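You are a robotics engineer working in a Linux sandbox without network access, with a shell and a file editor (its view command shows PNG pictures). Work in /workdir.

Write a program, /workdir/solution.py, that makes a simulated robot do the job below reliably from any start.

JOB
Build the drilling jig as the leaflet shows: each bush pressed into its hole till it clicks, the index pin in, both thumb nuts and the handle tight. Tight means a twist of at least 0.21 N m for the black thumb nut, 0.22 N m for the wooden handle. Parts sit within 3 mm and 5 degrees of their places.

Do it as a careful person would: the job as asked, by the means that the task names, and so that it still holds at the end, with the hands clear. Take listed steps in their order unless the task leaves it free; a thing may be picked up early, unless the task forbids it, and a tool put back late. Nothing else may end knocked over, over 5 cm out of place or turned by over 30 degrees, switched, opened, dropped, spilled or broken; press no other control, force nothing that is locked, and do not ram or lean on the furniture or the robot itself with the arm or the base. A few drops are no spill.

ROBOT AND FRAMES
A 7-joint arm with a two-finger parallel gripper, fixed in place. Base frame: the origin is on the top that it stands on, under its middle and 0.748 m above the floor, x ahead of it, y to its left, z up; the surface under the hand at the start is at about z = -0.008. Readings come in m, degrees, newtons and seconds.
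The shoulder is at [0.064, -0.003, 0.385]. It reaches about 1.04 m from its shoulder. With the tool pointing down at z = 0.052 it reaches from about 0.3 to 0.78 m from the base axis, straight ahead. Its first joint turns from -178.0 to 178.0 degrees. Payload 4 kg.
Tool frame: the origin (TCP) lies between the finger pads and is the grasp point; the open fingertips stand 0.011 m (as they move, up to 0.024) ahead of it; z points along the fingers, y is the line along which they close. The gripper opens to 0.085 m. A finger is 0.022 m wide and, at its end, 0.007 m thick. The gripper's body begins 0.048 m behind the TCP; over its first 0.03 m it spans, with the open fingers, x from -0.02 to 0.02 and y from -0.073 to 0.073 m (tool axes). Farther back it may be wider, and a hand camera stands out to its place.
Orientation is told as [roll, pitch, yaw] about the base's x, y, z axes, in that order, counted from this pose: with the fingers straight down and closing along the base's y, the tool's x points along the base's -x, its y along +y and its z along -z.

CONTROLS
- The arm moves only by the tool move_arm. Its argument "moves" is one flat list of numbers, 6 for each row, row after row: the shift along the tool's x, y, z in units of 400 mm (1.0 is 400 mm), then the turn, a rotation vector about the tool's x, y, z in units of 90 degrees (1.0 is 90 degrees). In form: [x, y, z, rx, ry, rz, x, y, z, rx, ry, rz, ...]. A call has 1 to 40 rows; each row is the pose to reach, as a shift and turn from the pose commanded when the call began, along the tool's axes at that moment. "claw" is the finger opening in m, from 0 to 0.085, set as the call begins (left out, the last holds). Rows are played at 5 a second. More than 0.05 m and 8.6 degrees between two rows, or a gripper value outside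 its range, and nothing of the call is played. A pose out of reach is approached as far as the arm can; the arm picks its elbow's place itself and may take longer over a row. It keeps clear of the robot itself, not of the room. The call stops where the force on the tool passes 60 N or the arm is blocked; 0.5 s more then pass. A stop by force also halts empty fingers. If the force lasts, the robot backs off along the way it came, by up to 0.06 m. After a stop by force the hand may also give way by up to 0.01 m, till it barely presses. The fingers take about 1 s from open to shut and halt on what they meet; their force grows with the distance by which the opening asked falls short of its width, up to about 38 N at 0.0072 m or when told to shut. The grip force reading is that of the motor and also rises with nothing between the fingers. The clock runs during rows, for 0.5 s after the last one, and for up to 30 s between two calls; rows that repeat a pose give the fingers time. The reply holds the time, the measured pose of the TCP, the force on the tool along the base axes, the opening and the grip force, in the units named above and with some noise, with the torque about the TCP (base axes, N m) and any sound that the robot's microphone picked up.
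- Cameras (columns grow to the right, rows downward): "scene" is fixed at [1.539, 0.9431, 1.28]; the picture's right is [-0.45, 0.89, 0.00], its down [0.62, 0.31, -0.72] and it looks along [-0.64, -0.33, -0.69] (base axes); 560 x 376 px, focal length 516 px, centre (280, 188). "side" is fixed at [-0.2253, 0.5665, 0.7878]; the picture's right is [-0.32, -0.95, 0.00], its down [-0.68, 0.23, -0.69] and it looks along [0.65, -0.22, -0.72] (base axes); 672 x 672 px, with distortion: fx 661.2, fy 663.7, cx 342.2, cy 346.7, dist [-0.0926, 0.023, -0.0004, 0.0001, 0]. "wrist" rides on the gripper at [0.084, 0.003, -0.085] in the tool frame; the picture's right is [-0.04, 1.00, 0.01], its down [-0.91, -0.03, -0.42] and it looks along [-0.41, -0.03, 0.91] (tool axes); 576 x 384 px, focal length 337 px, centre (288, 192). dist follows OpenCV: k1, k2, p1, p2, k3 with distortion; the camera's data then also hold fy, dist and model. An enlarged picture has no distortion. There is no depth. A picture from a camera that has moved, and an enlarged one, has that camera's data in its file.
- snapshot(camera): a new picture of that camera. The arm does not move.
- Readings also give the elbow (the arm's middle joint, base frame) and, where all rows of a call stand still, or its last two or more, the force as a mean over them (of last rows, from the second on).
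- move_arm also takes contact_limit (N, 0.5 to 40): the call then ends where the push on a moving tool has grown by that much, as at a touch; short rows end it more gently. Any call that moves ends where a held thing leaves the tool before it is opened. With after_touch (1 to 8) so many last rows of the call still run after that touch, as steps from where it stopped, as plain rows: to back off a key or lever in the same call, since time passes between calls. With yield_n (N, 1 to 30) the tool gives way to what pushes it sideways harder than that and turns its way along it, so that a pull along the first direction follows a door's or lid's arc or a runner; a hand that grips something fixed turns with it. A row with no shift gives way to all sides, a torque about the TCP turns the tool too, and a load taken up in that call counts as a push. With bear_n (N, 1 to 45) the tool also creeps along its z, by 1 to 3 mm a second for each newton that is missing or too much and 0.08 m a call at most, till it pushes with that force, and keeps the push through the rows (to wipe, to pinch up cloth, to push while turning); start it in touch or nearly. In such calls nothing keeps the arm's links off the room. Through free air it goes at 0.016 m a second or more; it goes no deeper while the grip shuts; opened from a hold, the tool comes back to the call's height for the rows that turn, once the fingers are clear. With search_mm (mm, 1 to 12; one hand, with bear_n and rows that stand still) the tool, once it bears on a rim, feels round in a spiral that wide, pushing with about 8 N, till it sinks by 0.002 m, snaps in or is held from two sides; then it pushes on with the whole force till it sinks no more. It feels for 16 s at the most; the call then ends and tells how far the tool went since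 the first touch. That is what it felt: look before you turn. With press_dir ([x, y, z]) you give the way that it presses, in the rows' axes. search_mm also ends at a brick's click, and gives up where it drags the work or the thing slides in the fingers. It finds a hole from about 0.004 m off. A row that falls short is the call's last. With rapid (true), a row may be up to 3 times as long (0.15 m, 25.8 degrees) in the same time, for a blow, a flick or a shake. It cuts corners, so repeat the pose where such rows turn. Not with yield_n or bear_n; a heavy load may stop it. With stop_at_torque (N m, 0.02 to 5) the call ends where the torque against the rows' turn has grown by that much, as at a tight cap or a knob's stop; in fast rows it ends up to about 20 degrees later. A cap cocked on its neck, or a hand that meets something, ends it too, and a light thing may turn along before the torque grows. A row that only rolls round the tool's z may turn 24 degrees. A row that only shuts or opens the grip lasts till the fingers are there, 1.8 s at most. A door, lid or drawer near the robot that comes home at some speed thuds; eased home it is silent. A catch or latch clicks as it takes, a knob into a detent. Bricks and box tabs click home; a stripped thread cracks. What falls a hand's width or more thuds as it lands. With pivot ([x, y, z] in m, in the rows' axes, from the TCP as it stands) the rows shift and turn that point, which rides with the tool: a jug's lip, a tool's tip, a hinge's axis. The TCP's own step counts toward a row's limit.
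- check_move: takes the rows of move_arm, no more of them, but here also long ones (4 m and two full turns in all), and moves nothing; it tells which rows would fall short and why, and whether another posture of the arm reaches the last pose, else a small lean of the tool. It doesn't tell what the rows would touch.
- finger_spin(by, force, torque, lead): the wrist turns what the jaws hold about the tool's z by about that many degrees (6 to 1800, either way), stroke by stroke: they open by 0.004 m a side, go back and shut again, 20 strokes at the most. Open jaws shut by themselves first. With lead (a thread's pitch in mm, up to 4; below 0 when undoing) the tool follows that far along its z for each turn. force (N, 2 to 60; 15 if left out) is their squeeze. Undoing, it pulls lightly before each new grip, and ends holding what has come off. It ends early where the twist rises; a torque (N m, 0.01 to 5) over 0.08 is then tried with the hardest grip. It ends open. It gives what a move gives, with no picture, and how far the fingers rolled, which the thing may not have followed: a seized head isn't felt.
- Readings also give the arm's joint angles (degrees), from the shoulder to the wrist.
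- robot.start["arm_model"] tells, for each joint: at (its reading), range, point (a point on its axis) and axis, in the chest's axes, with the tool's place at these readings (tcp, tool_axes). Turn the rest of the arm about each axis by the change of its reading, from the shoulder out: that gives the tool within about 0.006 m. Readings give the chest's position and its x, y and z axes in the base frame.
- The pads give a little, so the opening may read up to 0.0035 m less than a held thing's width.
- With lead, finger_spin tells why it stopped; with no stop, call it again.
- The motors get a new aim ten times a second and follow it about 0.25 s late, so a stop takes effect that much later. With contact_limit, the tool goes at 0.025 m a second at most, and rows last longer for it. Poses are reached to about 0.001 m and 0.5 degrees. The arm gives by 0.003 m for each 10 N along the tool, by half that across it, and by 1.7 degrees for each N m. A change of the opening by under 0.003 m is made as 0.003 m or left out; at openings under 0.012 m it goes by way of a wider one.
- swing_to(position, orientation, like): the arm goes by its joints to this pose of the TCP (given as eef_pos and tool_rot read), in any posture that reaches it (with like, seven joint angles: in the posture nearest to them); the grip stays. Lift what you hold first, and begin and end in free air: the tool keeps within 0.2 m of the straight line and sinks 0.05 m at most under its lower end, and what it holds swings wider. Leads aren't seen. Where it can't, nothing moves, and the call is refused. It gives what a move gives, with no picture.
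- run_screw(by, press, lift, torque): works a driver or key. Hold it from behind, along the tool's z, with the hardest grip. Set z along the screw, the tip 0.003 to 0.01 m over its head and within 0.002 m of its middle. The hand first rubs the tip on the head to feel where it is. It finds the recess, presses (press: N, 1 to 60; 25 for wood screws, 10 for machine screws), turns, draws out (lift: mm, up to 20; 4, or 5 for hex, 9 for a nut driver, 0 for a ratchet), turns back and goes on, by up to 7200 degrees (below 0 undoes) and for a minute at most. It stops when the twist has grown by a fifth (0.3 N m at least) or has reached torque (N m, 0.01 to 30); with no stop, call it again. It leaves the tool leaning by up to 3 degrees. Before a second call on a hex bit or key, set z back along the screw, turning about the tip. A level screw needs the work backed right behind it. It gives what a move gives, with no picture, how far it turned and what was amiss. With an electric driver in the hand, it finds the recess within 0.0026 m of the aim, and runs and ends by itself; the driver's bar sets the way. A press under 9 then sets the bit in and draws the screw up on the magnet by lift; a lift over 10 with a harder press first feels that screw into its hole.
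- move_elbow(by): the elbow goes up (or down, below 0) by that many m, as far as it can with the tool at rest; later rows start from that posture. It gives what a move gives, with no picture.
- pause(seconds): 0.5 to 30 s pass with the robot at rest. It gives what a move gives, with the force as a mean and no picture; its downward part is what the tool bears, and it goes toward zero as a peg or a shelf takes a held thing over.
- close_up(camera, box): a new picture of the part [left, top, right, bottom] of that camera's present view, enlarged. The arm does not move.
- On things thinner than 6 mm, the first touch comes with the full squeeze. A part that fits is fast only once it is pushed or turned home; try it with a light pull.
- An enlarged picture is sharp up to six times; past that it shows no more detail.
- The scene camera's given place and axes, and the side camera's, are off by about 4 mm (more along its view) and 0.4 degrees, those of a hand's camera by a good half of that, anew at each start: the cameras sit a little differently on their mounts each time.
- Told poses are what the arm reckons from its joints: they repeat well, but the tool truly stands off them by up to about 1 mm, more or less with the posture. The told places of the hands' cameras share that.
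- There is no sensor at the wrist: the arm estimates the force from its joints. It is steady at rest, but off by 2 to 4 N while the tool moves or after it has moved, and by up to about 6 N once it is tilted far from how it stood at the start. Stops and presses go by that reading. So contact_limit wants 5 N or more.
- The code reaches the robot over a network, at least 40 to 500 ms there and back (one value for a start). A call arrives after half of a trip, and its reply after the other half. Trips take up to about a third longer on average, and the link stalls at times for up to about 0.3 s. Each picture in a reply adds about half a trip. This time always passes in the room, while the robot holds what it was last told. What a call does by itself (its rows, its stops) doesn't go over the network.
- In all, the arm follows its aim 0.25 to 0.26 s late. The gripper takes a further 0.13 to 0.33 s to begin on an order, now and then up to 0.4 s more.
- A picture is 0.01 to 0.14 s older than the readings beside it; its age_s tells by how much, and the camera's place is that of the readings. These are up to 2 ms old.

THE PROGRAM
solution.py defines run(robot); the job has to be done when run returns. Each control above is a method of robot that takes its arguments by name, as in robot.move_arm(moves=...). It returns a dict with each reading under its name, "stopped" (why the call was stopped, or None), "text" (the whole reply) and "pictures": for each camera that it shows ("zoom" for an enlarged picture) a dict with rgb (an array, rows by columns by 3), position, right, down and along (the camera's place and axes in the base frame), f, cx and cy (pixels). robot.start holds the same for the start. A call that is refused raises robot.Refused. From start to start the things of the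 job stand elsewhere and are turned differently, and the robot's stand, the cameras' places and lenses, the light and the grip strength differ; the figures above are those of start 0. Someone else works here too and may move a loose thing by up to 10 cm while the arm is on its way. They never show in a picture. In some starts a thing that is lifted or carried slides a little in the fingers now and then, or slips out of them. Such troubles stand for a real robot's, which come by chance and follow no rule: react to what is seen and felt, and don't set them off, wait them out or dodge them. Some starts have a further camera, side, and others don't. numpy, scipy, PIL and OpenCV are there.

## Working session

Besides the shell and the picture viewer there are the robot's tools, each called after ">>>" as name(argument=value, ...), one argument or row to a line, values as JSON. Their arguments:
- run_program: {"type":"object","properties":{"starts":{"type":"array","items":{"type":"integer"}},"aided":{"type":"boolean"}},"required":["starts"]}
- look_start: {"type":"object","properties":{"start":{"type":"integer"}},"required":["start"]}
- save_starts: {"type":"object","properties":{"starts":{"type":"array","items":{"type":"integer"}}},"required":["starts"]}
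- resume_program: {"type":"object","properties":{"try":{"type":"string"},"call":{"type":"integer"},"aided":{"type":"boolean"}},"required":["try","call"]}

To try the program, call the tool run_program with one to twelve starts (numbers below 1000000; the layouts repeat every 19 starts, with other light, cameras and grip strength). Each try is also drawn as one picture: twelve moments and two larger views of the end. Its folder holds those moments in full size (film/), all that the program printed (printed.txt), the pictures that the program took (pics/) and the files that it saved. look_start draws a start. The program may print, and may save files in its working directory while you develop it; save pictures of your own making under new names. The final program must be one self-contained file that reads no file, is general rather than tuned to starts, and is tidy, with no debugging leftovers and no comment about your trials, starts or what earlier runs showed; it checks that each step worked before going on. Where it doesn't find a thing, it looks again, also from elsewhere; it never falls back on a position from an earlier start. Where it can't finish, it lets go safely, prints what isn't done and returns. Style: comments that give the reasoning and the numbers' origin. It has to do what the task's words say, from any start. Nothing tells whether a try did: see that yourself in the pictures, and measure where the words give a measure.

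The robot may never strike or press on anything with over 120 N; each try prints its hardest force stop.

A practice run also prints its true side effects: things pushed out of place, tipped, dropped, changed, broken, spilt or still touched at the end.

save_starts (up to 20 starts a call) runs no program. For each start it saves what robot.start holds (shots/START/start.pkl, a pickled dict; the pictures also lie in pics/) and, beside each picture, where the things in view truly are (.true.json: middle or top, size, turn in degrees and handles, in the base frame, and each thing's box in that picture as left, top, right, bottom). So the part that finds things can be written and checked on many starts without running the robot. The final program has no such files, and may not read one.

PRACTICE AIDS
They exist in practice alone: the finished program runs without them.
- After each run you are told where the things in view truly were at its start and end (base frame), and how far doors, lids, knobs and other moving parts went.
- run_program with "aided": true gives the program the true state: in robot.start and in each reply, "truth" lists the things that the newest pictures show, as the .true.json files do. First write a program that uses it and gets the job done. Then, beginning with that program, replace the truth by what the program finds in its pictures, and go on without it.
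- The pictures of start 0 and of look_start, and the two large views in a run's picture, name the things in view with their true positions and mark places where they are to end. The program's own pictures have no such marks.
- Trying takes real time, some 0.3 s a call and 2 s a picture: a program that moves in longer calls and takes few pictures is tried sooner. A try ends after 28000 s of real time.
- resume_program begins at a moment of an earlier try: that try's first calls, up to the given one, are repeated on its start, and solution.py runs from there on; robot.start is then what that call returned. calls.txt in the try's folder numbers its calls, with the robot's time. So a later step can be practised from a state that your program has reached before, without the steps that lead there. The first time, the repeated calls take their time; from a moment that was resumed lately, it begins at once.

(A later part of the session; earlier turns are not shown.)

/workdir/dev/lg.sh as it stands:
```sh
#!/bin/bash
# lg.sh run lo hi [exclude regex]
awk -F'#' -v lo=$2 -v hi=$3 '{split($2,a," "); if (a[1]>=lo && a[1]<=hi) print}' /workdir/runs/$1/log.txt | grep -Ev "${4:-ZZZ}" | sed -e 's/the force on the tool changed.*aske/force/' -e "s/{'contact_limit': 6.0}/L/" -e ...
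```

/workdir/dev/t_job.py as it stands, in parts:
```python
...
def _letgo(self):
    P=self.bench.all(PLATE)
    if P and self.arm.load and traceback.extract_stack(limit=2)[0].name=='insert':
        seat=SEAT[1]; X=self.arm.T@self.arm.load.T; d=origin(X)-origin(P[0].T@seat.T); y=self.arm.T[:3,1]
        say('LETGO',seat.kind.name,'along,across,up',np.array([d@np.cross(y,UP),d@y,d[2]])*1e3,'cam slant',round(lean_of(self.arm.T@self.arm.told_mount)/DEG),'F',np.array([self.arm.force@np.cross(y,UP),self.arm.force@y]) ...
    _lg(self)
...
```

>>> run_program(
  starts=[0,1,13,4,14],
)

```text
start 0: the program ran to its end; ended at 1767 s after 795 calls; force stops 0; side effects: none; picture: runs/013_start0/film.png
truly, at the start (base frame, m): jig plate middle [0.413, 0.254, 0.023], turned -176.0 degrees; red index pin middle [0.81, 0.407, 0.012], turned 61.0 degrees; beech fence middle [0.456, 0.151, 0.001], turned -179.0 degrees; aluminium spacer middle [0.075, 0.409, -0.004], turned 122.0 degrees; aluminium spacer middle [0.235, 0.529, -0.004], turned 118.0 degrees; gold drill bush middle [0.444, 0.36, 0.001], turned 60.0 degrees; gold drill bush middle [0.764, 0.163, 0.001], turned -34.0 degrees; silver drill bush middle [0.689, 0.133, 0.001], turned -140.0 degrees; silver drill bush middle [0.432, 0.437, 0.001], turned -28.0 degrees; silver drill bush middle [0.643, 0.203, 0.001], turned -73.0 degrees; silver drill bush middle [0.526, 0.361, 0.001], turned 78.0 degrees; gold drill bush middle [0.631, 0.385, 0.001], turned -17.0 degrees; black thumb nut middle [0.387, 0.377, 0.001], turned -173.0 degrees; black thumb nut middle [0.057, 0.355, 0.001], turned 72.0 degrees; wooden handle middle [0.193, 0.301, 0.01], turned 45.0 degrees; drilled block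 middle [0.692, 0.291, 0.003], turned 179.0 degrees
truly, at the end (base frame, m): jig plate middle [0.414, 0.254, 0.023], turned -176.0 degrees; red index pin middle [0.523, 0.297, 0.018], turned 174.0 degrees; beech fence middle [0.417, 0.219, 0.025], turned -176.0 degrees; aluminium spacer middle [0.501, 0.224, 0.038], turned 72.0 degrees; aluminium spacer middle [0.332, 0.212, 0.038], turned 117.0 degrees; gold drill bush middle [0.459, 0.292, 0.014], turned 150.0 degrees; gold drill bush middle [0.491, 0.295, 0.014], turned -26.0 degrees; silver drill bush middle [0.331, 0.282, 0.014], turned -23.0 degrees; silver drill bush middle [0.363, 0.285, 0.014], turned 32.0 degrees; silver drill bush middle [0.427, 0.29, 0.014], turned -10.0 degrees; silver drill bush middle [0.395, 0.287, 0.014], turned 111.0 degrees; gold drill bush middle [0.299, 0.28, 0.014], turned 20.0 degrees; black thumb nut middle [0.501, 0.225, 0.051], turned 153.0 degrees; black thumb nut middle [0.332, 0.212, 0.051], turned 21.0 degrees; wooden handle middle [0.416, 0.219, 0.065], turned 88.0 degrees; leaflet middle [0.483, -0.028, 0.125], turned -179.0 degrees
#423 the silver bush slipped out of the fingers.
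#795 The jig is built.
#795 real 1550 cpu 152 pics 219

start 1: the program ran to its end; ended at 2013 s after 1059 calls; force stops 0; side effects: none; picture: runs/013_start1/film.png
truly, at the start (base frame, m): jig plate middle [0.534, 0.14, 0.025], turned 40.0 degrees; red index pin middle [0.483, -0.107, 0.014], turned -146.0 degrees; beech fence middle [0.521, 0.287, 0.003], turned 46.0 degrees; aluminium spacer middle [0.656, 0.317, -0.002], turned 129.0 degrees; aluminium spacer middle [0.679, 0.139, -0.002], turned -8.0 degrees; gold drill bush middle [0.368, 0.013, 0.003], turned -138.0 degrees; gold drill bush middle [0.345, 0.052, 0.003], turned 169.0 degrees; silver drill bush middle [0.293, 0.026, 0.003], turned 118.0 degrees; silver drill bush middle [0.255, -0.131, 0.003], turned -28.0 degrees; silver drill bush middle [0.468, -0.193, 0.003], turned -173.0 degrees; silver drill bush middle [0.324, 0.127, 0.003], turned -55.0 degrees; gold drill bush middle [0.53, -0.126, 0.003], turned -161.0 degrees; black thumb nut middle [0.739, 0.28, 0.003], turned 24.0 degrees; black thumb nut middle [0.661, 0.37, 0.003], turned 109.0 degrees; wooden handle middle [0.784, 0.11, 0.012], turned -37.0 degrees; leaflet middle [0.277, 0.292, 0.127], turned 43.0 degrees
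truly, at the end (base frame, m): jig plate middle [0.534, 0.14, 0.025], turned 40.0 degrees; red index pin middle [0.453, 0.044, 0.027], turned -90.0 degrees; beech fence middle [0.521, 0.287, 0.003], turned 46.0 degrees; aluminium spacer middle [0.656, 0.317, -0.002], turned 129.0 degrees; aluminium spacer middle [0.679, 0.139, -0.002], turned -8.0 degrees; gold drill bush middle [0.519, 0.082, 0.016], turned -140.0 degrees; gold drill bush middle [0.495, 0.061, 0.016], turned 55.0 degrees; silver drill bush middle [0.593, 0.144, 0.016], turned -106.0 degrees; silver drill bush middle [0.568, 0.123, 0.016], turned 103.0 degrees; silver drill bush middle [0.617, 0.164, 0.016], turned -145.0 degrees; silver drill bush middle [0.544, 0.103, 0.016], turned 137.0 degrees; gold drill bush middle [0.642, 0.185, 0.016], turned -54.0 degrees; black thumb nut middle [0.739, 0.28, 0.003], turned 24.0 degrees; black thumb nut middle [0.661, 0.37, 0.003], turned 109.0 degrees; wooden handle middle [0.784, 0.11, 0.012], turned -37.0 degrees; blue insert box middle [-0.385, -0.649, 0.024], turned 46.0 degrees
#278 the silver bush slipped out of the fingers.
#365 the silver bush slipped out of the fingers.
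#533 the index pin in hole 1 is not there.
#1058 Giving up: no index pin is to be seen.
#1059 Not done: the index pin in hole 1, the fence on the studs, the spacer 
#1059 real 1586 cpu 481 pics 493

start 13: the program ran to its end; ended at 1794 s after 837 calls; force stops 0; side effects: none; picture: runs/013_start13/film.png
truly, at the start (base frame, m): jig plate middle [0.471, 0.161, 0.026], turned 44.0 degrees; red index pin middle [0.376, -0.122, 0.015], turned -38.0 degrees; beech fence middle [0.388, 0.231, 0.004], turned -133.0 degrees; aluminium spacer middle [0.645, 0.082, -0.001], turned -38.0 degrees; aluminium spacer middle [0.805, 0.271, -0.001], turned -17.0 degrees; gold drill bush middle [0.156, -0.101, 0.004], turned -172.0 degrees; gold drill bush middle [0.527, 0.007, 0.004], turned -30.0 degrees; silver drill bush middle [0.189, 0.021, 0.004], turned -175.0 degrees; silver drill bush middle [0.41, -0.13, 0.004], turned -134.0 degrees; silver drill bush middle [0.573, -0.031, 0.004], turned -161.0 degrees; silver drill bush middle [0.303, 0.03, 0.004], turned 91.0 degrees; gold drill bush middle [0.223, -0.197, 0.004], turned -140.0 degrees; black thumb nut middle [0.687, 0.385, 0.004], turned 60.0 degrees; black thumb nut middle [0.589, 0.079, 0.004], turned -148.0 degrees; wooden handle middle [0.727, 0.267, 0.013], turned -33.0 degrees; leaflet middle [0.312, 0.36, 0.128], turned 49.0 degrees
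truly, at the end (base frame, m): jig plate middle [0.471, 0.161, 0.026], turned 44.0 degrees; red index pin middle [0.415, 0.057, 0.021], turned 38.0 degrees; beech fence middle [0.447, 0.186, 0.028], turned -135.0 degrees; aluminium spacer middle [0.386, 0.127, 0.041], turned -37.0 degrees; aluminium spacer middle [0.507, 0.245, 0.041], turned -23.0 degrees; gold drill bush middle [0.461, 0.102, 0.017], turned 88.0 degrees; gold drill bush middle [0.438, 0.08, 0.017], turned -73.0 degrees; silver drill bush middle [0.553, 0.191, 0.017], turned -122.0 degrees; silver drill bush middle [0.507, 0.147, 0.017], turned -32.0 degrees; silver drill bush middle [0.53, 0.169, 0.017], turned -125.0 degrees; silver drill bush middle [0.484, 0.124, 0.017], turned 58.0 degrees; gold drill bush middle [0.576, 0.214, 0.017], turned -76.0 degrees; black thumb nut middle [0.508, 0.245, 0.054], turned 49.0 degrees; black thumb nut middle [0.386, 0.126, 0.054], turned -138.0 degrees; wooden handle middle [0.447, 0.186, 0.068], turned -21.0 degrees; leaflet middle [0.312, 0.36, 0.128], turned 49.0 degrees
#273 the silver bush is not where it was.
#837 The jig is built.
#837 real 1589 cpu 123 pics 208

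start 4: the program ran to its end; ended at 1211 s after 748 calls; force stops 0; side effects: none; picture: runs/013_start4/film.png
truly, at the start (base frame, m): jig plate middle [0.55, 0.131, 0.023], turned -135.0 degrees; red index pin middle [0.521, 0.385, 0.012], turned -156.0 degrees; beech fence middle [0.628, 0.056, 0.001], turned -139.0 degrees; aluminium spacer middle [0.247, -0.147, -0.004], turned -72.0 degrees; aluminium spacer middle [0.344, 0.018, -0.004], turned -3.0 degrees; gold drill bush middle [0.731, 0.507, 0.001], turned 116.0 degrees; gold drill bush middle [0.365, 0.154, 0.001], turned -24.0 degrees; silver drill bush middle [0.754, 0.206, 0.001], turned 107.0 degrees; silver drill bush middle [0.856, 0.28, 0.001], turned -53.0 degrees; silver drill bush middle [0.515, 0.243, 0.001], turned -131.0 degrees; silver drill bush middle [0.921, 0.317, 0.001], turned 5.0 degrees; gold drill bush middle [0.525, 0.477, 0.001], turned 134.0 degrees; black thumb nut middle [0.506, -0.088, 0.001], turned 175.0 degrees; black thumb nut middle [0.468, -0.165, 0.001], turned 85.0 degrees; wooden handle middle [0.414, -0.06, 0.01], turned -104.0 degrees; leaflet middle [0.727, -0.059, 0.124], turned -134.0 degrees
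truly, at the end (base frame, m): jig plate middle [0.55, 0.131, 0.023], turned -135.0 degrees; red index pin middle [0.521, 0.385, 0.012], turned -156.0 degrees; beech fence middle [0.628, 0.056, 0.001], turned -139.0 degrees; aluminium spacer middle [0.247, -0.147, -0.004], turned -72.0 degrees; aluminium spacer middle [0.344, 0.018, -0.004], turned -3.0 degrees; gold drill bush middle [0.559, 0.189, 0.014], turned -86.0 degrees; gold drill bush middle [0.582, 0.212, 0.014], turned -74.0 degrees; silver drill bush middle [0.754, 0.206, 0.001], turned 107.0 degrees; silver drill bush middle [0.856, 0.28, 0.001], turned -53.0 degrees; silver drill bush middle [0.515, 0.243, 0.001], turned -131.0 degrees; silver drill bush middle [0.921, 0.317, 0.001], turned 5.0 degrees; gold drill bush middle [0.525, 0.477, 0.001], turned 134.0 degrees; black thumb nut middle [0.506, -0.088, 0.001], turned 175.0 degrees; black thumb nut middle [0.468, -0.165, 0.001], turned 85.0 degrees; wooden handle middle [0.414, -0.06, 0.01], turned -104.0 degrees
#747 Giving up: no gold bush is to be seen.
#748 Not done: the gold bush in hole 8, the silver bush in hole 4, the silv
#748 real 1123 cpu 437 pics 463

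start 14: the program ran to its end; ended at 194 s after 116 calls; force stops 0; side effects: none; picture: runs/013_start14/film.png
truly, at the start (base frame, m): jig plate middle [0.478, 0.218, 0.029], turned 177.0 degrees; red index pin middle [0.648, 0.159, 0.018], turned 11.0 degrees; beech fence middle [0.452, 0.082, 0.007], turned -167.0 degrees; aluminium spacer middle [0.489, 0.352, 0.002], turned -86.0 degrees; aluminium spacer middle [0.065, 0.245, 0.002], turned 30.0 degrees; gold drill bush middle [0.752, 0.117, 0.007], turned -104.0 degrees; gold drill bush middle [0.707, 0.072, 0.007], turned -138.0 degrees; silver drill bush middle [0.721, 0.364, 0.007], turned -137.0 degrees; silver drill bush middle [0.631, 0.06, 0.007], turned 80.0 degrees; silver drill bush middle [0.74, 0.033, 0.007], turned 4.0 degrees; silver drill bush middle [0.451, 0.389, 0.007], turned 159.0 degrees; gold drill bush middle [0.545, 0.328, 0.007], turned -168.0 degrees; black thumb nut middle [0.574, 0.38, 0.007], turned 72.0 degrees; black thumb nut middle [0.247, 0.304, 0.007], turned 146.0 degrees; wooden handle middle [0.218, 0.07, 0.016], turned -147.0 degrees; leaflet middle [0.498, -0.074, 0.13], turned -176.0 degrees
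truly, at the end (base frame, m): jig plate middle [0.478, 0.218, 0.029], turned 177.0 degrees; red index pin middle [0.648, 0.159, 0.018], turned 11.0 degrees; beech fence middle [0.452, 0.082, 0.007], turned -167.0 degrees; aluminium spacer middle [0.489, 0.352, 0.002], turned -86.0 degrees; aluminium spacer middle [0.065, 0.245, 0.002], turned 30.0 degrees; gold drill bush middle [0.752, 0.117, 0.007], turned -104.0 degrees; gold drill bush middle [0.707, 0.072, 0.007], turned -138.0 degrees; silver drill bush middle [0.721, 0.364, 0.007], turned -137.0 degrees; silver drill bush middle [0.631, 0.06, 0.007], turned 80.0 degrees; silver drill bush middle [0.74, 0.033, 0.007], turned 4.0 degrees; silver drill bush middle [0.451, 0.389, 0.007], turned 159.0 degrees; gold drill bush middle [0.545, 0.328, 0.007], turned -168.0 degrees; black thumb nut middle [0.574, 0.38, 0.007], turned 72.0 degrees; black thumb nut middle [0.247, 0.304, 0.007], turned 146.0 degrees; wooden handle middle [0.218, 0.07, 0.016], turned -147.0 degrees; drilled block middle [0.771, 0.284, 0.009], turned -158.0 degrees
#115 the arm cannot get there.
#115 the arm cannot get there.
#115 Giving up: the arm cannot get there.
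#116 Not done: the gold bush in hole 2, the gold bush in hole 3, the gold b
#116 real 197 cpu 73 pics 81
```

View /workdir/runs/013_start0/film.png

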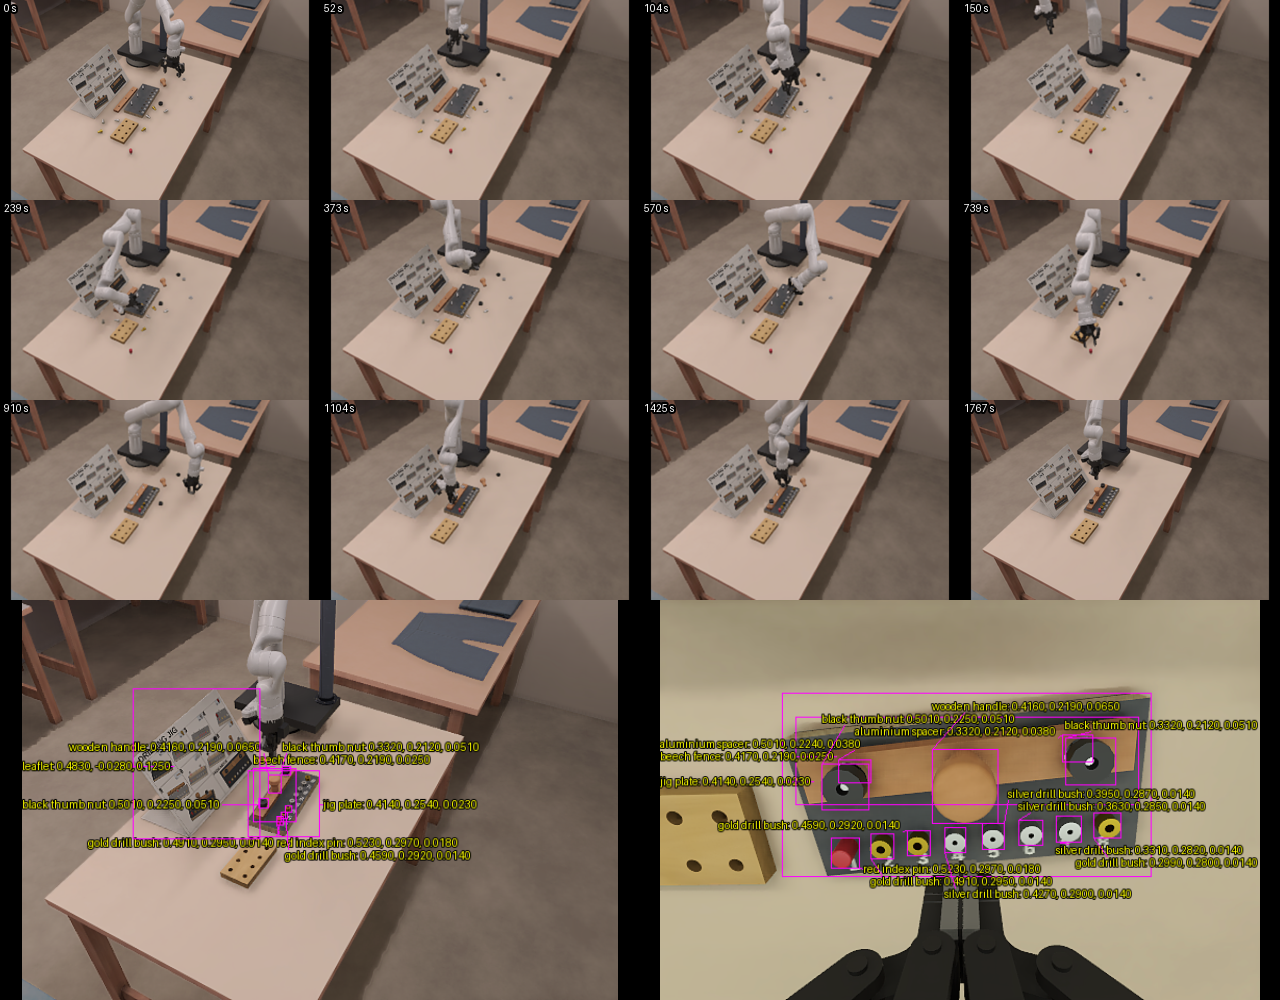

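```bash
cd /workdir && grep -h LETGO runs/013_start{0,1}/log.txt | sed 's/  */ /g; s/along,across,up//' | cut -d' ' -f3,5-; dev/lg.sh 013_start1 516 533 "identify|Flat"; dev/lg.sh 013_start0 770 795 "identify|Flat|track" | sed "s/{'by.*1.25}//"
```

```text
#162 gold bush  [ 0.26 -0.42 10.35] cam slant 70 F [2.02 0.2 ]
#210 gold bush  [0.38 0.27 9.84] cam slant 79 F [ 2.49 -0.88]
#254 gold bush  [ 0.12 0.76 10.19] cam slant 20 F [-1.98 -0.96]
#294 silver bush  [ 0.24 0.29 10.08] cam slant 30 F [-1.17 0.79]
#339 silver bush  [0.26 0.05 9.8 ] cam slant 80 F [ 0.66 -0.23]
#384 silver bush  [0.14 0.24 9.37] cam slant 70 F [3.05 0.83]
#453 silver bush  [0.06 0.25 8.72] cam slant 20 F [-1.76 0.17]
#499 index pin  [ 0.52 -0.33 0.35] cam slant 2 F [-1.44 -0.7 ]
#533 fence  [-0.22 0.54 -0.03] cam slant 20 F [-0.6 -1.36]
#568 spacer  [-0.23 -0.7 0.43] cam slant 25 F [-0.01 -0.1 ]
#604 spacer  [ 0.16 -0.42 3.19] cam slant 25 F [-0.77 -0.95]
#637 thumb nut  [ 0.82 -0.12 6.49] cam slant 30 F [-0.78 -0.66]
#690 thumb nut  [-0.53 0.57 6.93] cam slant 30 F [1.94 0.45]
#766 handle  [-0.88 -0.25 8.43] cam slant 69 F [ 3.64 -1.03]
#86 gold bush  [ 0.18 -0.44 10.29] cam slant 69 F [ 2.26 -1.46]
#128 gold bush  [ 0.5 -0.27 11.18] cam slant 79 F [-2.82 -2.72]
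#173 gold bush  [-0.07 -0.03 10.09] cam slant 74 F [-1.12 3.51]
#242 silver bush  [-0.37 -0.22 10.25] cam slant 69 F [-1.09 -1.52]
#333 silver bush  [ 0.06 -0.21 10.14] cam slant 65 F [-2.77 -1.27]
#392 silver bush  [ 0.29 -0.19 8.91] cam slant 22 F [ 3.24 -2.04]
#451 silver bush  [ 0.87 -0.22 9.1 ] cam slant 21 F [ 4.26 -1.98]
#526 index pin  [-0.07 1.36 12.56] cam slant 32 F [ 2.53 -0.64]
 900.7 #517 track_in_hand pic109 ndar d [-0.09 0.1 1.4 ] [ 0.02 2.76 -0. ] share 0.93
 900.7 #518 track pic110 Asse d [0.08 0.35 0.11] -0.0 share 0.98
 908.8 #523 . move_arm L [479. 40.6 63. ] F [-2.6, -0.1, 1.7] Tz 0.11 w 0.0181 stopped in row 7: force 
 910.4 #524 . move_arm L [478.9 40.6 63. ] F [-2.9, -0.2, 1.6] Tz 0.08 w 0.0181 stopped in row 4: force 
 912.0 #525 . move_arm L [479. 40.6 63. ] F [-2.9, 0.1, 1.7] Tz 0.09 w 0.0181 stopped in row 4: force 
 913.5 #526 . move_arm L [479.1 40.6 63. ] F [-2.6, 0.2, 0.7] Tz 0.1 w 0.0181 stopped in row 4: force 
 913.5 #526 LETGO index pin along,across,up [-0.07 1.36 12.56] cam slant 32 F [ 2.53 -0.64]
 915.3 #527 feel(the index pin in hole 1)
 920.0 #531 track pic111 Asse d [-0.17 -0.04 0.13] 0.03 share 0.97
 926.5 #533 . move_arm L [471.1 40.5 60.6] F [-1.3, -0.8, 1.7] Tz 0.34 w 0.0 
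 926.5 #533 !! feel the index pin in hole 1 is not there
 926.5 #533 PRINT Trying again: the index pin in hole 1 is not there.
 926.5 #533 assemble(the index pin in hole 1)
 926.5 #533 view([557.6 49. -5.5], 0.42, (20, 30, 10, -15))
 1553.1 #774 . move_arm L [415.3 218.9 127.5] F [-2.7, -0.6, -0.7] Tz -0.07 w 0.0 stopped in row 15: the force on the tool changed by as much as was ask 
 1553.1 #774 = 0.007194 [0.6s]
 1553.1 #774 tighten(the handle on the middle stud, 0.007194)
 1560.1 #779 . move_arm L [415.8 218.7 101.6] F [-1.5, -1.0, -0.4] Tz 0.13 w 0.0521 
 1612.1 #780 . finger_spin  [416.5 219.6 99. ] F [-1.3, -2.2, -2.0] Tz 0.01 w 0.058 {'fingers rolled': 720.0, 'strokes': 5}
 1613.0 #781 . move_arm L [415.8 218. 98.9] F [-0.9, -1.3, -1.7] Tz -0.02 w 0.058 
 1674.7 #782 . finger_spin  [416.3 218.9 97.4] F [-2.0, -1.1, -1.2] Tz 0.09 w 0.058 {'fingers rolled': 720.0, 'strokes': 5}
 1675.6 #783 . move_arm L [415.2 218.5 96.3] F [-1.7, -1.6, -0.3] Tz 0.06 w 0.058 
 1737.6 #784 . finger_spin  [415.5 218.7 93.1] F [-1.6, -0.2, -2.5] Tz -0.12 w 0.058 {'fingers rolled': 720.0, 'strokes': 5}
 1738.5 #785 . move_arm L [415.3 218.5 94.4] F [-1.0, 0.0, -2.3] Tz -0.14 w 0.058 
 1751.7 #786 . finger_spin  [416.2 218.5 94.7] F [-1.8, -1.7, -1.6] Tz -0.01 w 0.058 the twist at the wrist rose to the torque asked for 
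 1751.7 #786 feel(the handle on the middle stud)
 1764.6 #793 . move_arm L [416.1 219.6 119.9] F [-1.8, 0.5, -1.1] Tz 0.04 w 0.0 stopped in row 18: the force on the tool changed by as much as was ask 
 1764.6 #793 = -0.0003487 [0.5s]
 1767.2 #795 PRINT The jig is built.
 1767.2 #795 camera error [-0.73 0.17 -2.39] [ 0.03 -0.03 -0.11] table -7.787656086672097
 1767.2 #795 leaflet [481.5 68.2 128.1] [481.5 68.2 -4.9] t0.0 y-179.1
 1767.2 #795 jig plate [413.3 254.7 4.2] [413.3 254.7 -7.8] t0.0 y-175.6
 1767.2 #795 drilled block [692.8 290.9 3.1] [692.8 290.9 -7.9] t0.0 y179.2
 1767.2 #795 thumb nut [-135.8 -159.3 6.7] [-132.8 -150.8 6.7] t90.0 y-109.2
 1767.2 #795 PRINT real 1550 cpu 152 pics 219
```

```bash
cd /workdir && ls && wc -l src/* dev/* && cat src/10_geometry.py src/20_collision.py
```

```text
dev
pics
runs
shots
solution.py
src
start0
view
   159 src/10_geometry.py
   197 src/20_collision.py
   237 src/30_shapes.py
    94 src/35_grips.py
   392 src/40_vision.py
   122 src/50_arm.py
   241 src/60_bench.py
   159 src/70_handling.py
   178 src/80_job.py
    39 dev/base0.py
     2 dev/build.sh
    89 dev/dbg.py
     5 dev/ed.py
    31 dev/ev_ident.py
    17 dev/ev_plan.py
    25 dev/ev_spots.py
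    49 dev/exp_lib.py
    17 dev/grid.py
    30 dev/kin0.py
     3 dev/lg.sh
    45 dev/lib.py
    13 dev/mont.py
    23 dev/plan_view.py
    17 dev/show.py
    22 dev/t_data.py
    26 dev/t_job.py
     9 dev/t_survey.py
     7 dev/truth.py
  2248 total
import itertools
from contextlib import suppress
from dataclasses import dataclass

import cv2
import numpy as np
from scipy import ndimage
from scipy.spatial.transform import Rotation

# ---------------------------------------------------------------------------
# Geometry. Lengths are in m, angles in radians, and a pose is a 4 x 4 matrix.
# ---------------------------------------------------------------------------

MM = 0.001
DEG = np.pi / 180
EX, EY, UP = np.eye(3)
TOOL_DOWN = np.diag([-1.0, 1.0, -1.0])  # the tool's axes when tool_rot reads zero


class Setback(Exception):
    """A step did not work; the caller looks again and tries another way."""


def norm(v):
    return np.sqrt(np.einsum("...i,...i", v, v))


def unit(v):
    return np.asarray(v) / np.maximum(norm(v), 1e-12)[..., None]


def turn(axis, angle):
    """Rotation matrices about one unit axis, for any array of angles."""
    k = np.cross(np.eye(3), axis)
    angle = np.asarray(angle, float)[..., None, None]
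    return np.eye(3) + np.sin(angle) * k + (1 - np.cos(angle)) * (k @ k)


def turn_onto(a, b):
    """The shortest rotation that takes direction a to direction b."""
    axis = np.cross(a, b)
    return turn(unit(axis), np.arctan2(norm(axis), np.dot(a, b)))


def pose(position=(0, 0, 0), axes=np.eye(3)):
    position = np.asarray(position, float)
    T = np.zeros(np.broadcast_shapes(position.shape[:-1], axes.shape[:-2]) + (4, 4))
    T[..., :3, :3], T[..., :3, 3], T[..., 3, 3] = axes, position, 1
    return T


def small_pose(x):
    """The pose given by a shift x[:3] and a rotation vector x[3:]."""
    return pose(x[:3], turn(unit(x[3:]), norm(x[3:])))


def origin(T):
    return T[..., :3, 3]


def axes_of(T):
    return T[..., :3, :3]


def z_axis(T):
    return T[..., :3, 2]


def shifted(T, by):
    return pose(origin(T) + by, axes_of(T))


def apply(T, points):
    return np.asarray(points) @ axes_of(T).T + origin(T)


def heading(angle):
    return np.stack([np.cos(angle), np.sin(angle), np.zeros_like(angle)], -1)


def bearing(v):
    return np.arctan2(v[..., 1], v[..., 0])


def circle(n):
    return np.arange(n) * 2 * np.pi / n


def grid(*ranges):
    return np.stack(np.meshgrid(*ranges), -1).reshape(-1, len(ranges))


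def best_of(scored):
    return max(scored, key=lambda pair: pair[0])[1]


inverse = np.linalg.inv

# ---------------------------------------------------------------------------
# The arm's kinematics: robot.start["arm_model"] with all joints turned to zero.
# ---------------------------------------------------------------------------

SHOULDER = np.array([0.06, 0.0, 0.3848])
UPPER_ARM, FOREARM, WRIST_TO_TCP = 0.4208, 0.3143, 0.3097
UPPER_ARM_OFFSET, FOREARM_OFFSET = -0.0118, 0.0130
JOINT_MIN = np.array([-175, -126, -175, 2, -175, -117, -175]) * DEG
JOINT_MAX = np.array([175, 126, 175, 145, 175, 117, 175]) * DEG


def forward(q):
    """Tool poses, elbow points and wrist points for an array of joint angles."""
    q = np.moveaxis(q, -1, 0)
    R = turn(UP, q[0]) @ turn(EY, q[1])
    elbow = SHOULDER + R @ [0, UPPER_ARM_OFFSET, UPPER_ARM]
    R = R @ turn(UP, -q[2]) @ turn(EY, q[3])
    wrist = elbow + R @ [0, FOREARM_OFFSET, FOREARM]
    R = R @ turn(UP, -q[4]) @ turn(EY, q[5]) @ turn(UP, np.pi - q[6])
    return pose(wrist + R[..., 2] * WRIST_TO_TCP, R), elbow, wrist


def backward(T, q3, wrist_side):
    """Joint angles for tool poses, given joint 3 and the sign of joint 6; NaN out of reach.

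    The wrist's distance from the shoulder fixes the elbow, its direction the first two
    joints, and the rotation that is left the last three.
    """
    w = origin(T) - z_axis(T) * WRIST_TO_TCP - SHOULDER
    s3, c3 = np.sin(q3), np.cos(q3)
    a, b = 2 * UPPER_ARM * FOREARM, -2 * UPPER_ARM_OFFSET * FOREARM * s3
    c = (norm(w) ** 2 - UPPER_ARM ** 2 - FOREARM ** 2 - UPPER_ARM_OFFSET ** 2
         - FOREARM_OFFSET ** 2 - 2 * UPPER_ARM_OFFSET * FOREARM_OFFSET * c3)
    with np.errstate(invalid="ignore"):
        q4 = np.arctan2(b, a) + np.arccos(c / np.hypot(a, b))
        x = c3 * FOREARM * np.sin(q4) + s3 * FOREARM_OFFSET
        y = -s3 * FOREARM * np.sin(q4) + c3 * FOREARM_OFFSET + UPPER_ARM_OFFSET
        z = UPPER_ARM + FOREARM * np.cos(q4)
        ahead = np.sqrt(x * x + z * z - w[..., 2] ** 2)
    q1 = bearing(w) - np.arctan2(y, ahead)
    q2 = np.arctan2(ahead, w[..., 2]) - np.arctan2(x, z)
    q3 = q3 + 0 * q1
    R = turn(UP, q1) @ turn(EY, q2) @ turn(UP, -q3) @ turn(EY, q4)
    M = np.swapaxes(R, -1, -2) @ axes_of(T)
    q5 = -np.arctan2(wrist_side * M[..., 1, 2], wrist_side * M[..., 0, 2])
    q6 = wrist_side * np.arccos(np.clip(M[..., 2, 2], -1, 1))
    q7 = np.pi - np.arctan2(wrist_side * M[..., 2, 1], -wrist_side * M[..., 2, 0])
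    return (np.stack([q1, q2, q3, q4, q5, q6, q7], -1) + np.pi) % (2 * np.pi) - np.pi


def joint_room(q):
    """How far the joint nearest to its end is from it; below zero where q is no posture."""
    return np.nan_to_num(np.minimum(q - JOINT_MIN, JOINT_MAX - q), nan=-1).min(-1)


def strain(q):
    """A cost that favours a high elbow and joints well inside their ranges."""
    near_end = np.maximum(0, 1 - np.minimum(q - JOINT_MIN, JOINT_MAX - q) / (20 * DEG))
    return 0.5 * q[..., 2] ** 2 + 0.05 * q[..., 4] ** 2 + 2 * (near_end ** 2).sum(-1)


# ---------------------------------------------------------------------------
# Keeping clear: the robot is a set of balls, the room a set of boxes and cylinders.
# ---------------------------------------------------------------------------

FULL_OPENING = 0.085
PAD_HALF_WIDTH = 0.011
FAR = 0.05  # clearances beyond this are all alike


@dataclass
class Solid:
    """A box of these half sizes about a pose, or the cylinder along z within that box."""
    T: np.ndarray
    half: tuple
    is_round: bool = False

    def distance(self, points):
        d = np.abs((points - origin(self.T)) @ axes_of(self.T))
        if self.is_round:
            d = np.stack([np.hypot(d[..., 0], d[..., 1]), d[..., 2]], -1) - self.half[1:]
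        else:
            d = d - self.half
        return norm(np.maximum(d, 0)) + np.minimum(d.max(-1), 0)

    def corners(self):
        return apply(self.T, np.array(list(itertools.product((-1, 1), repeat=3))) * self.half)


def behind(solids, points, eye):
    """Which points the solids hide from eye. Cylinders count as their boxes."""
    hidden = np.zeros((eye - points).shape[:-1], bool)
    for solid in solids:
        local = inverse(solid.T)
        start = apply(local, points)
        ray = apply(local, eye) - start + 1e-12
        a, b = (-np.array(solid.half) - start) / ray, (solid.half - start) / ray
        enters, leaves = np.minimum(a, b).max(-1), np.maximum(a, b).min(-1)
        hidden |= (enters < leaves) & (leaves > 0.004) & (enters < 1)
    return hidden


# The robot's own stand, measured in the fixed cameras' pictures: slab, foot, column, pole.
STAND = [Solid(pose((0.015, 0.035, 0.085)), (0.107, 0.177, 0.017)),
         Solid(pose((0.0, 0.0, 0.03)), (0.105, 0.105, 0.045), True),
         Solid(pose((0.06, 0.0, 0.27)), (0.055, 0.055, 0.17), True),
         Solid(pose((-0.06, 0.16, 0.7)), (0.04, 0.04, 0.6), True)]


def fingertip(opening):
    """How far the fingertips stand ahead of the TCP: they ride on links 57.5 mm long."""
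    return np.sqrt(0.0575 ** 2 - (opening / 2 - 0.0055) ** 2) - 0.0332


def finger_corners(opening):
    """The corners of the finger on the +y side: of its pad, and of the rib behind that."""
    corners = [*itertools.product((-11, 11), (0, 7.5), (0, -38)),
               *itertools.product((-7.5, 7.5), (14.5,), (-7, -40))]
    return np.array(corners) * MM + [0, opening / 2, fingertip(opening)]


def hand_balls(opening):
    """Rows of (x, y, z, radius) that cover the hand, from side views of it."""
    y, tip = opening / 2 / MM, fingertip(opening) / MM
    finger = [(x, y + 3.5, tip - z, 3.5) for x in (-7.5, 0, 7.5) for z in (3.5, 10, 17, 25, 33)]
    finger += [(*corner, 0) for corner in finger_corners(opening) / MM]
    finger += [(0, y + 7, tip - z, 7) for z in (11, 20, 30)]
    finger += [(x, y + out, tip - z, 11) for x in (-5, 5) for out, z in ((11, 45), (24, 50))]
    finger += [(x, y / 2 + 11, tip / 2 - 58, 12) for x in (-10, 10)]
    finger += [(0, y / 2 + 43, tip - 70, 18), (0, 60, tip - 92, 18), (0, 14, -64, 20),
               (0, 25, -86, 24)]
    balls = finger + [(x, -y, z, r) for x, y, z, r in finger]
    balls += [(0, 0, -z, 47) for z in (125, 160, 195, 230, 265)]
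    balls += [(-42, y, z, 18) for y in (-12, 12) for z in (-93, -110)]  # the box at the back
    balls += [(81, 0, -98, 27), (52, 0, -113, 18)]  # the camera and its bracket
    balls += [(55, y, -152, 26) for y in (-26, 0, 26)]  # the housing above them
    return np.array(balls) * MM


def ball_centres(T, balls):
    return balls[:, :3] @ np.swapaxes(axes_of(T), -1, -2) + origin(T)[..., None, :]


def tip_height(T, opening):
    """The height of the fingers' lowest corner."""
    corners = np.vstack([finger_corners(opening) * [1, side, 1] for side in (-1, 1)])
    return ball_centres(T, corners)[..., 2].min(-1)


class Room:
    """The table and the solids on it, as they matter to one movement."""

    def __init__(self, table, solids):
        self.table, self.solids = table, STAND + list(solids)

    def solid_gap(self, centres, radii):
        """The least distance of each set of balls from the solids; centres is (..., balls, 3)."""
        radii = np.broadcast_to(radii, centres.shape[:-1])
        gap = np.full(radii.shape, FAR)
        lows, highs = ([centres[..., k] + side * radii for k in range(3)] for side in (-1, 1))
        for solid in self.solids:
            corners = solid.corners()
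            low, high = corners.min(0) - FAR, corners.max(0) + FAR
            near = lows[2] < high[2]
            for k in (0, 1):
                near &= (highs[k] > low[k]) & (lows[k] < high[k])
            gap[near] = np.minimum(gap[near], solid.distance(centres[near]) - radii[near])
        return gap.min(-1)

    def gap(self, centres, radii):
        return np.minimum((centres[..., 2] - radii).min(-1) - self.table,
                          self.solid_gap(centres, radii))

    def arm_gap(self, q):
        """Clearance of wrist, forearm and elbow, and of the hand from the upper arm."""
        T, elbow, wrist = (a[..., None, :] if k else a for k, a in enumerate(forward(q)))
        along = np.linspace(0, 1, 6)[:, None]
        upper = elbow + (SHOULDER - elbow) * along
        centres = np.concatenate([wrist + (elbow - wrist) * along, upper[..., 1:4, :]], -2)
        gap = self.gap(centres, np.array([72, 65, 55, 55, 65, 75, 65, 55, 55]) * MM)
        hand = wrist + (origin(T)[..., None, :] - wrist) * along[2:]
        apart = norm(hand[..., :, None, :] - upper[..., None, :, :]).min((-1, -2))
        return np.minimum(gap, apart - 0.14)

    def postures(self, ways, now):
        """The best posture to begin each way (ways, poses, 4, 4) in, and its cost.

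        Joint 3 is the arm's spare freedom; it hardly changes in a straight move, so it is
        held along a way. The cost is infinite where no posture follows the whole way.
        """
        q3 = np.repeat(np.array([0, -15, 15, -30, 30, -50, 50, -75, 75]) * DEG, 2)
        side = np.resize([1, -1], len(q3))
        q = backward(ways[:, None], q3[:, None], side[:, None])
        steady = np.abs(np.nan_to_num(np.diff(q, axis=2))).sum(2).max(-1) < 50 * DEG
        usable = (joint_room(q).min(-1) > 2.5 * DEG) & (q[..., 3].min(-1) > 12 * DEG) & steady
        cost = np.full(usable.shape, np.inf)
        if usable.any():
            good = q[usable]
            gap = self.arm_gap(good).min(-1)
            cost[usable] = np.where(gap > 5 * MM, strain(good).max(-1) + (1 - gap / FAR) ** 2
                                    + 0.15 * norm(good[:, 0] - now), np.inf)
        best = cost.argmin(1)
        rows = np.arange(len(ways))
        return q[rows, best, 0], cost[rows, best]

    def rate(self, ways, balls, now):
        """As postures, but a way also costs more the closer the balls come to anything."""
        centres, radii = ball_centres(ways, balls), balls[:, 3] * 1.1
        gap = self.solid_gap(centres, radii).min(-1)
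        free = np.minimum(gap, (centres[..., 2] - radii).min((1, 2)) - self.table) > 0.5 * MM
        q, cost = np.zeros((len(ways), 7)), np.full(len(ways), np.inf)
        q[free], cost[free] = self.postures(ways[free], now)
        return q, cost + 4 * np.exp(-gap.clip(0) / (4 * MM))

    def route(self, start, goal, balls, rng, refusals=0):
        """Postures through which straight joint moves lead clear from start to goal.

        Short and low routes are tried first. They keep 25 mm clear, except near an end that
        is itself closer than that. Once the robot has refused two, the plain ones are skipped.
        """
        def gaps(q):
            return np.minimum(self.gap(ball_centres(forward(q)[0], balls), balls[:, 3]),
                              self.arm_gap(q))

        def clear(a, b):
            for step in (8 * DEG, 1 * DEG):
                q = np.linspace(a, b, int(norm(b - a) / step) + 2)
                wanted = np.minimum(25 * MM, (end_gaps + 0.03 * norm(q[:, None] - ends)).min(1))
                if joint_room(q).min() < -1 * DEG or (gaps(q) < wanted - 2 * MM).any():
                    return False
            return True

        def raised(q, height):
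            up = backward(shifted(forward(q)[0], UP * height), q[2], np.copysign(1, q[5]))
            if joint_room(up) > 0 and np.abs(up - q).max() < 60 * DEG:
                return up
            return q - np.eye(7)[1] * height / 0.6  # lift by the shoulder alone

        def candidates():
            yield []
            for height in (0.04, 0.08, 0.14):
                yield [raised((start + goal) / 2, height)]
                yield [raised(start, height), raised(goal, height)]
            for spread in np.linspace(0.05, 0.7, 500):
                shares = np.sort(rng.uniform(-0.3, 1.3, rng.integers(1, 4))).clip(0, 1)
                yield [np.clip(raised(start + (goal - start) * s, rng.uniform(0, 0.1 + spread / 2))
                               + rng.normal(0, spread, 7) * rng.random(),
                               JOINT_MIN + 4 * DEG, JOINT_MAX - 4 * DEG) for s in shares]

        ends = np.array([start, goal])
        end_gaps = gaps(ends)
        for vias in itertools.islice(candidates(), 100 * max(0, refusals - 1), None):
            stops = [start, *vias, goal]
            if all(clear(a, b) for a, b in zip(stops, stops[1:])):
                return stops[1:]
        return None
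```

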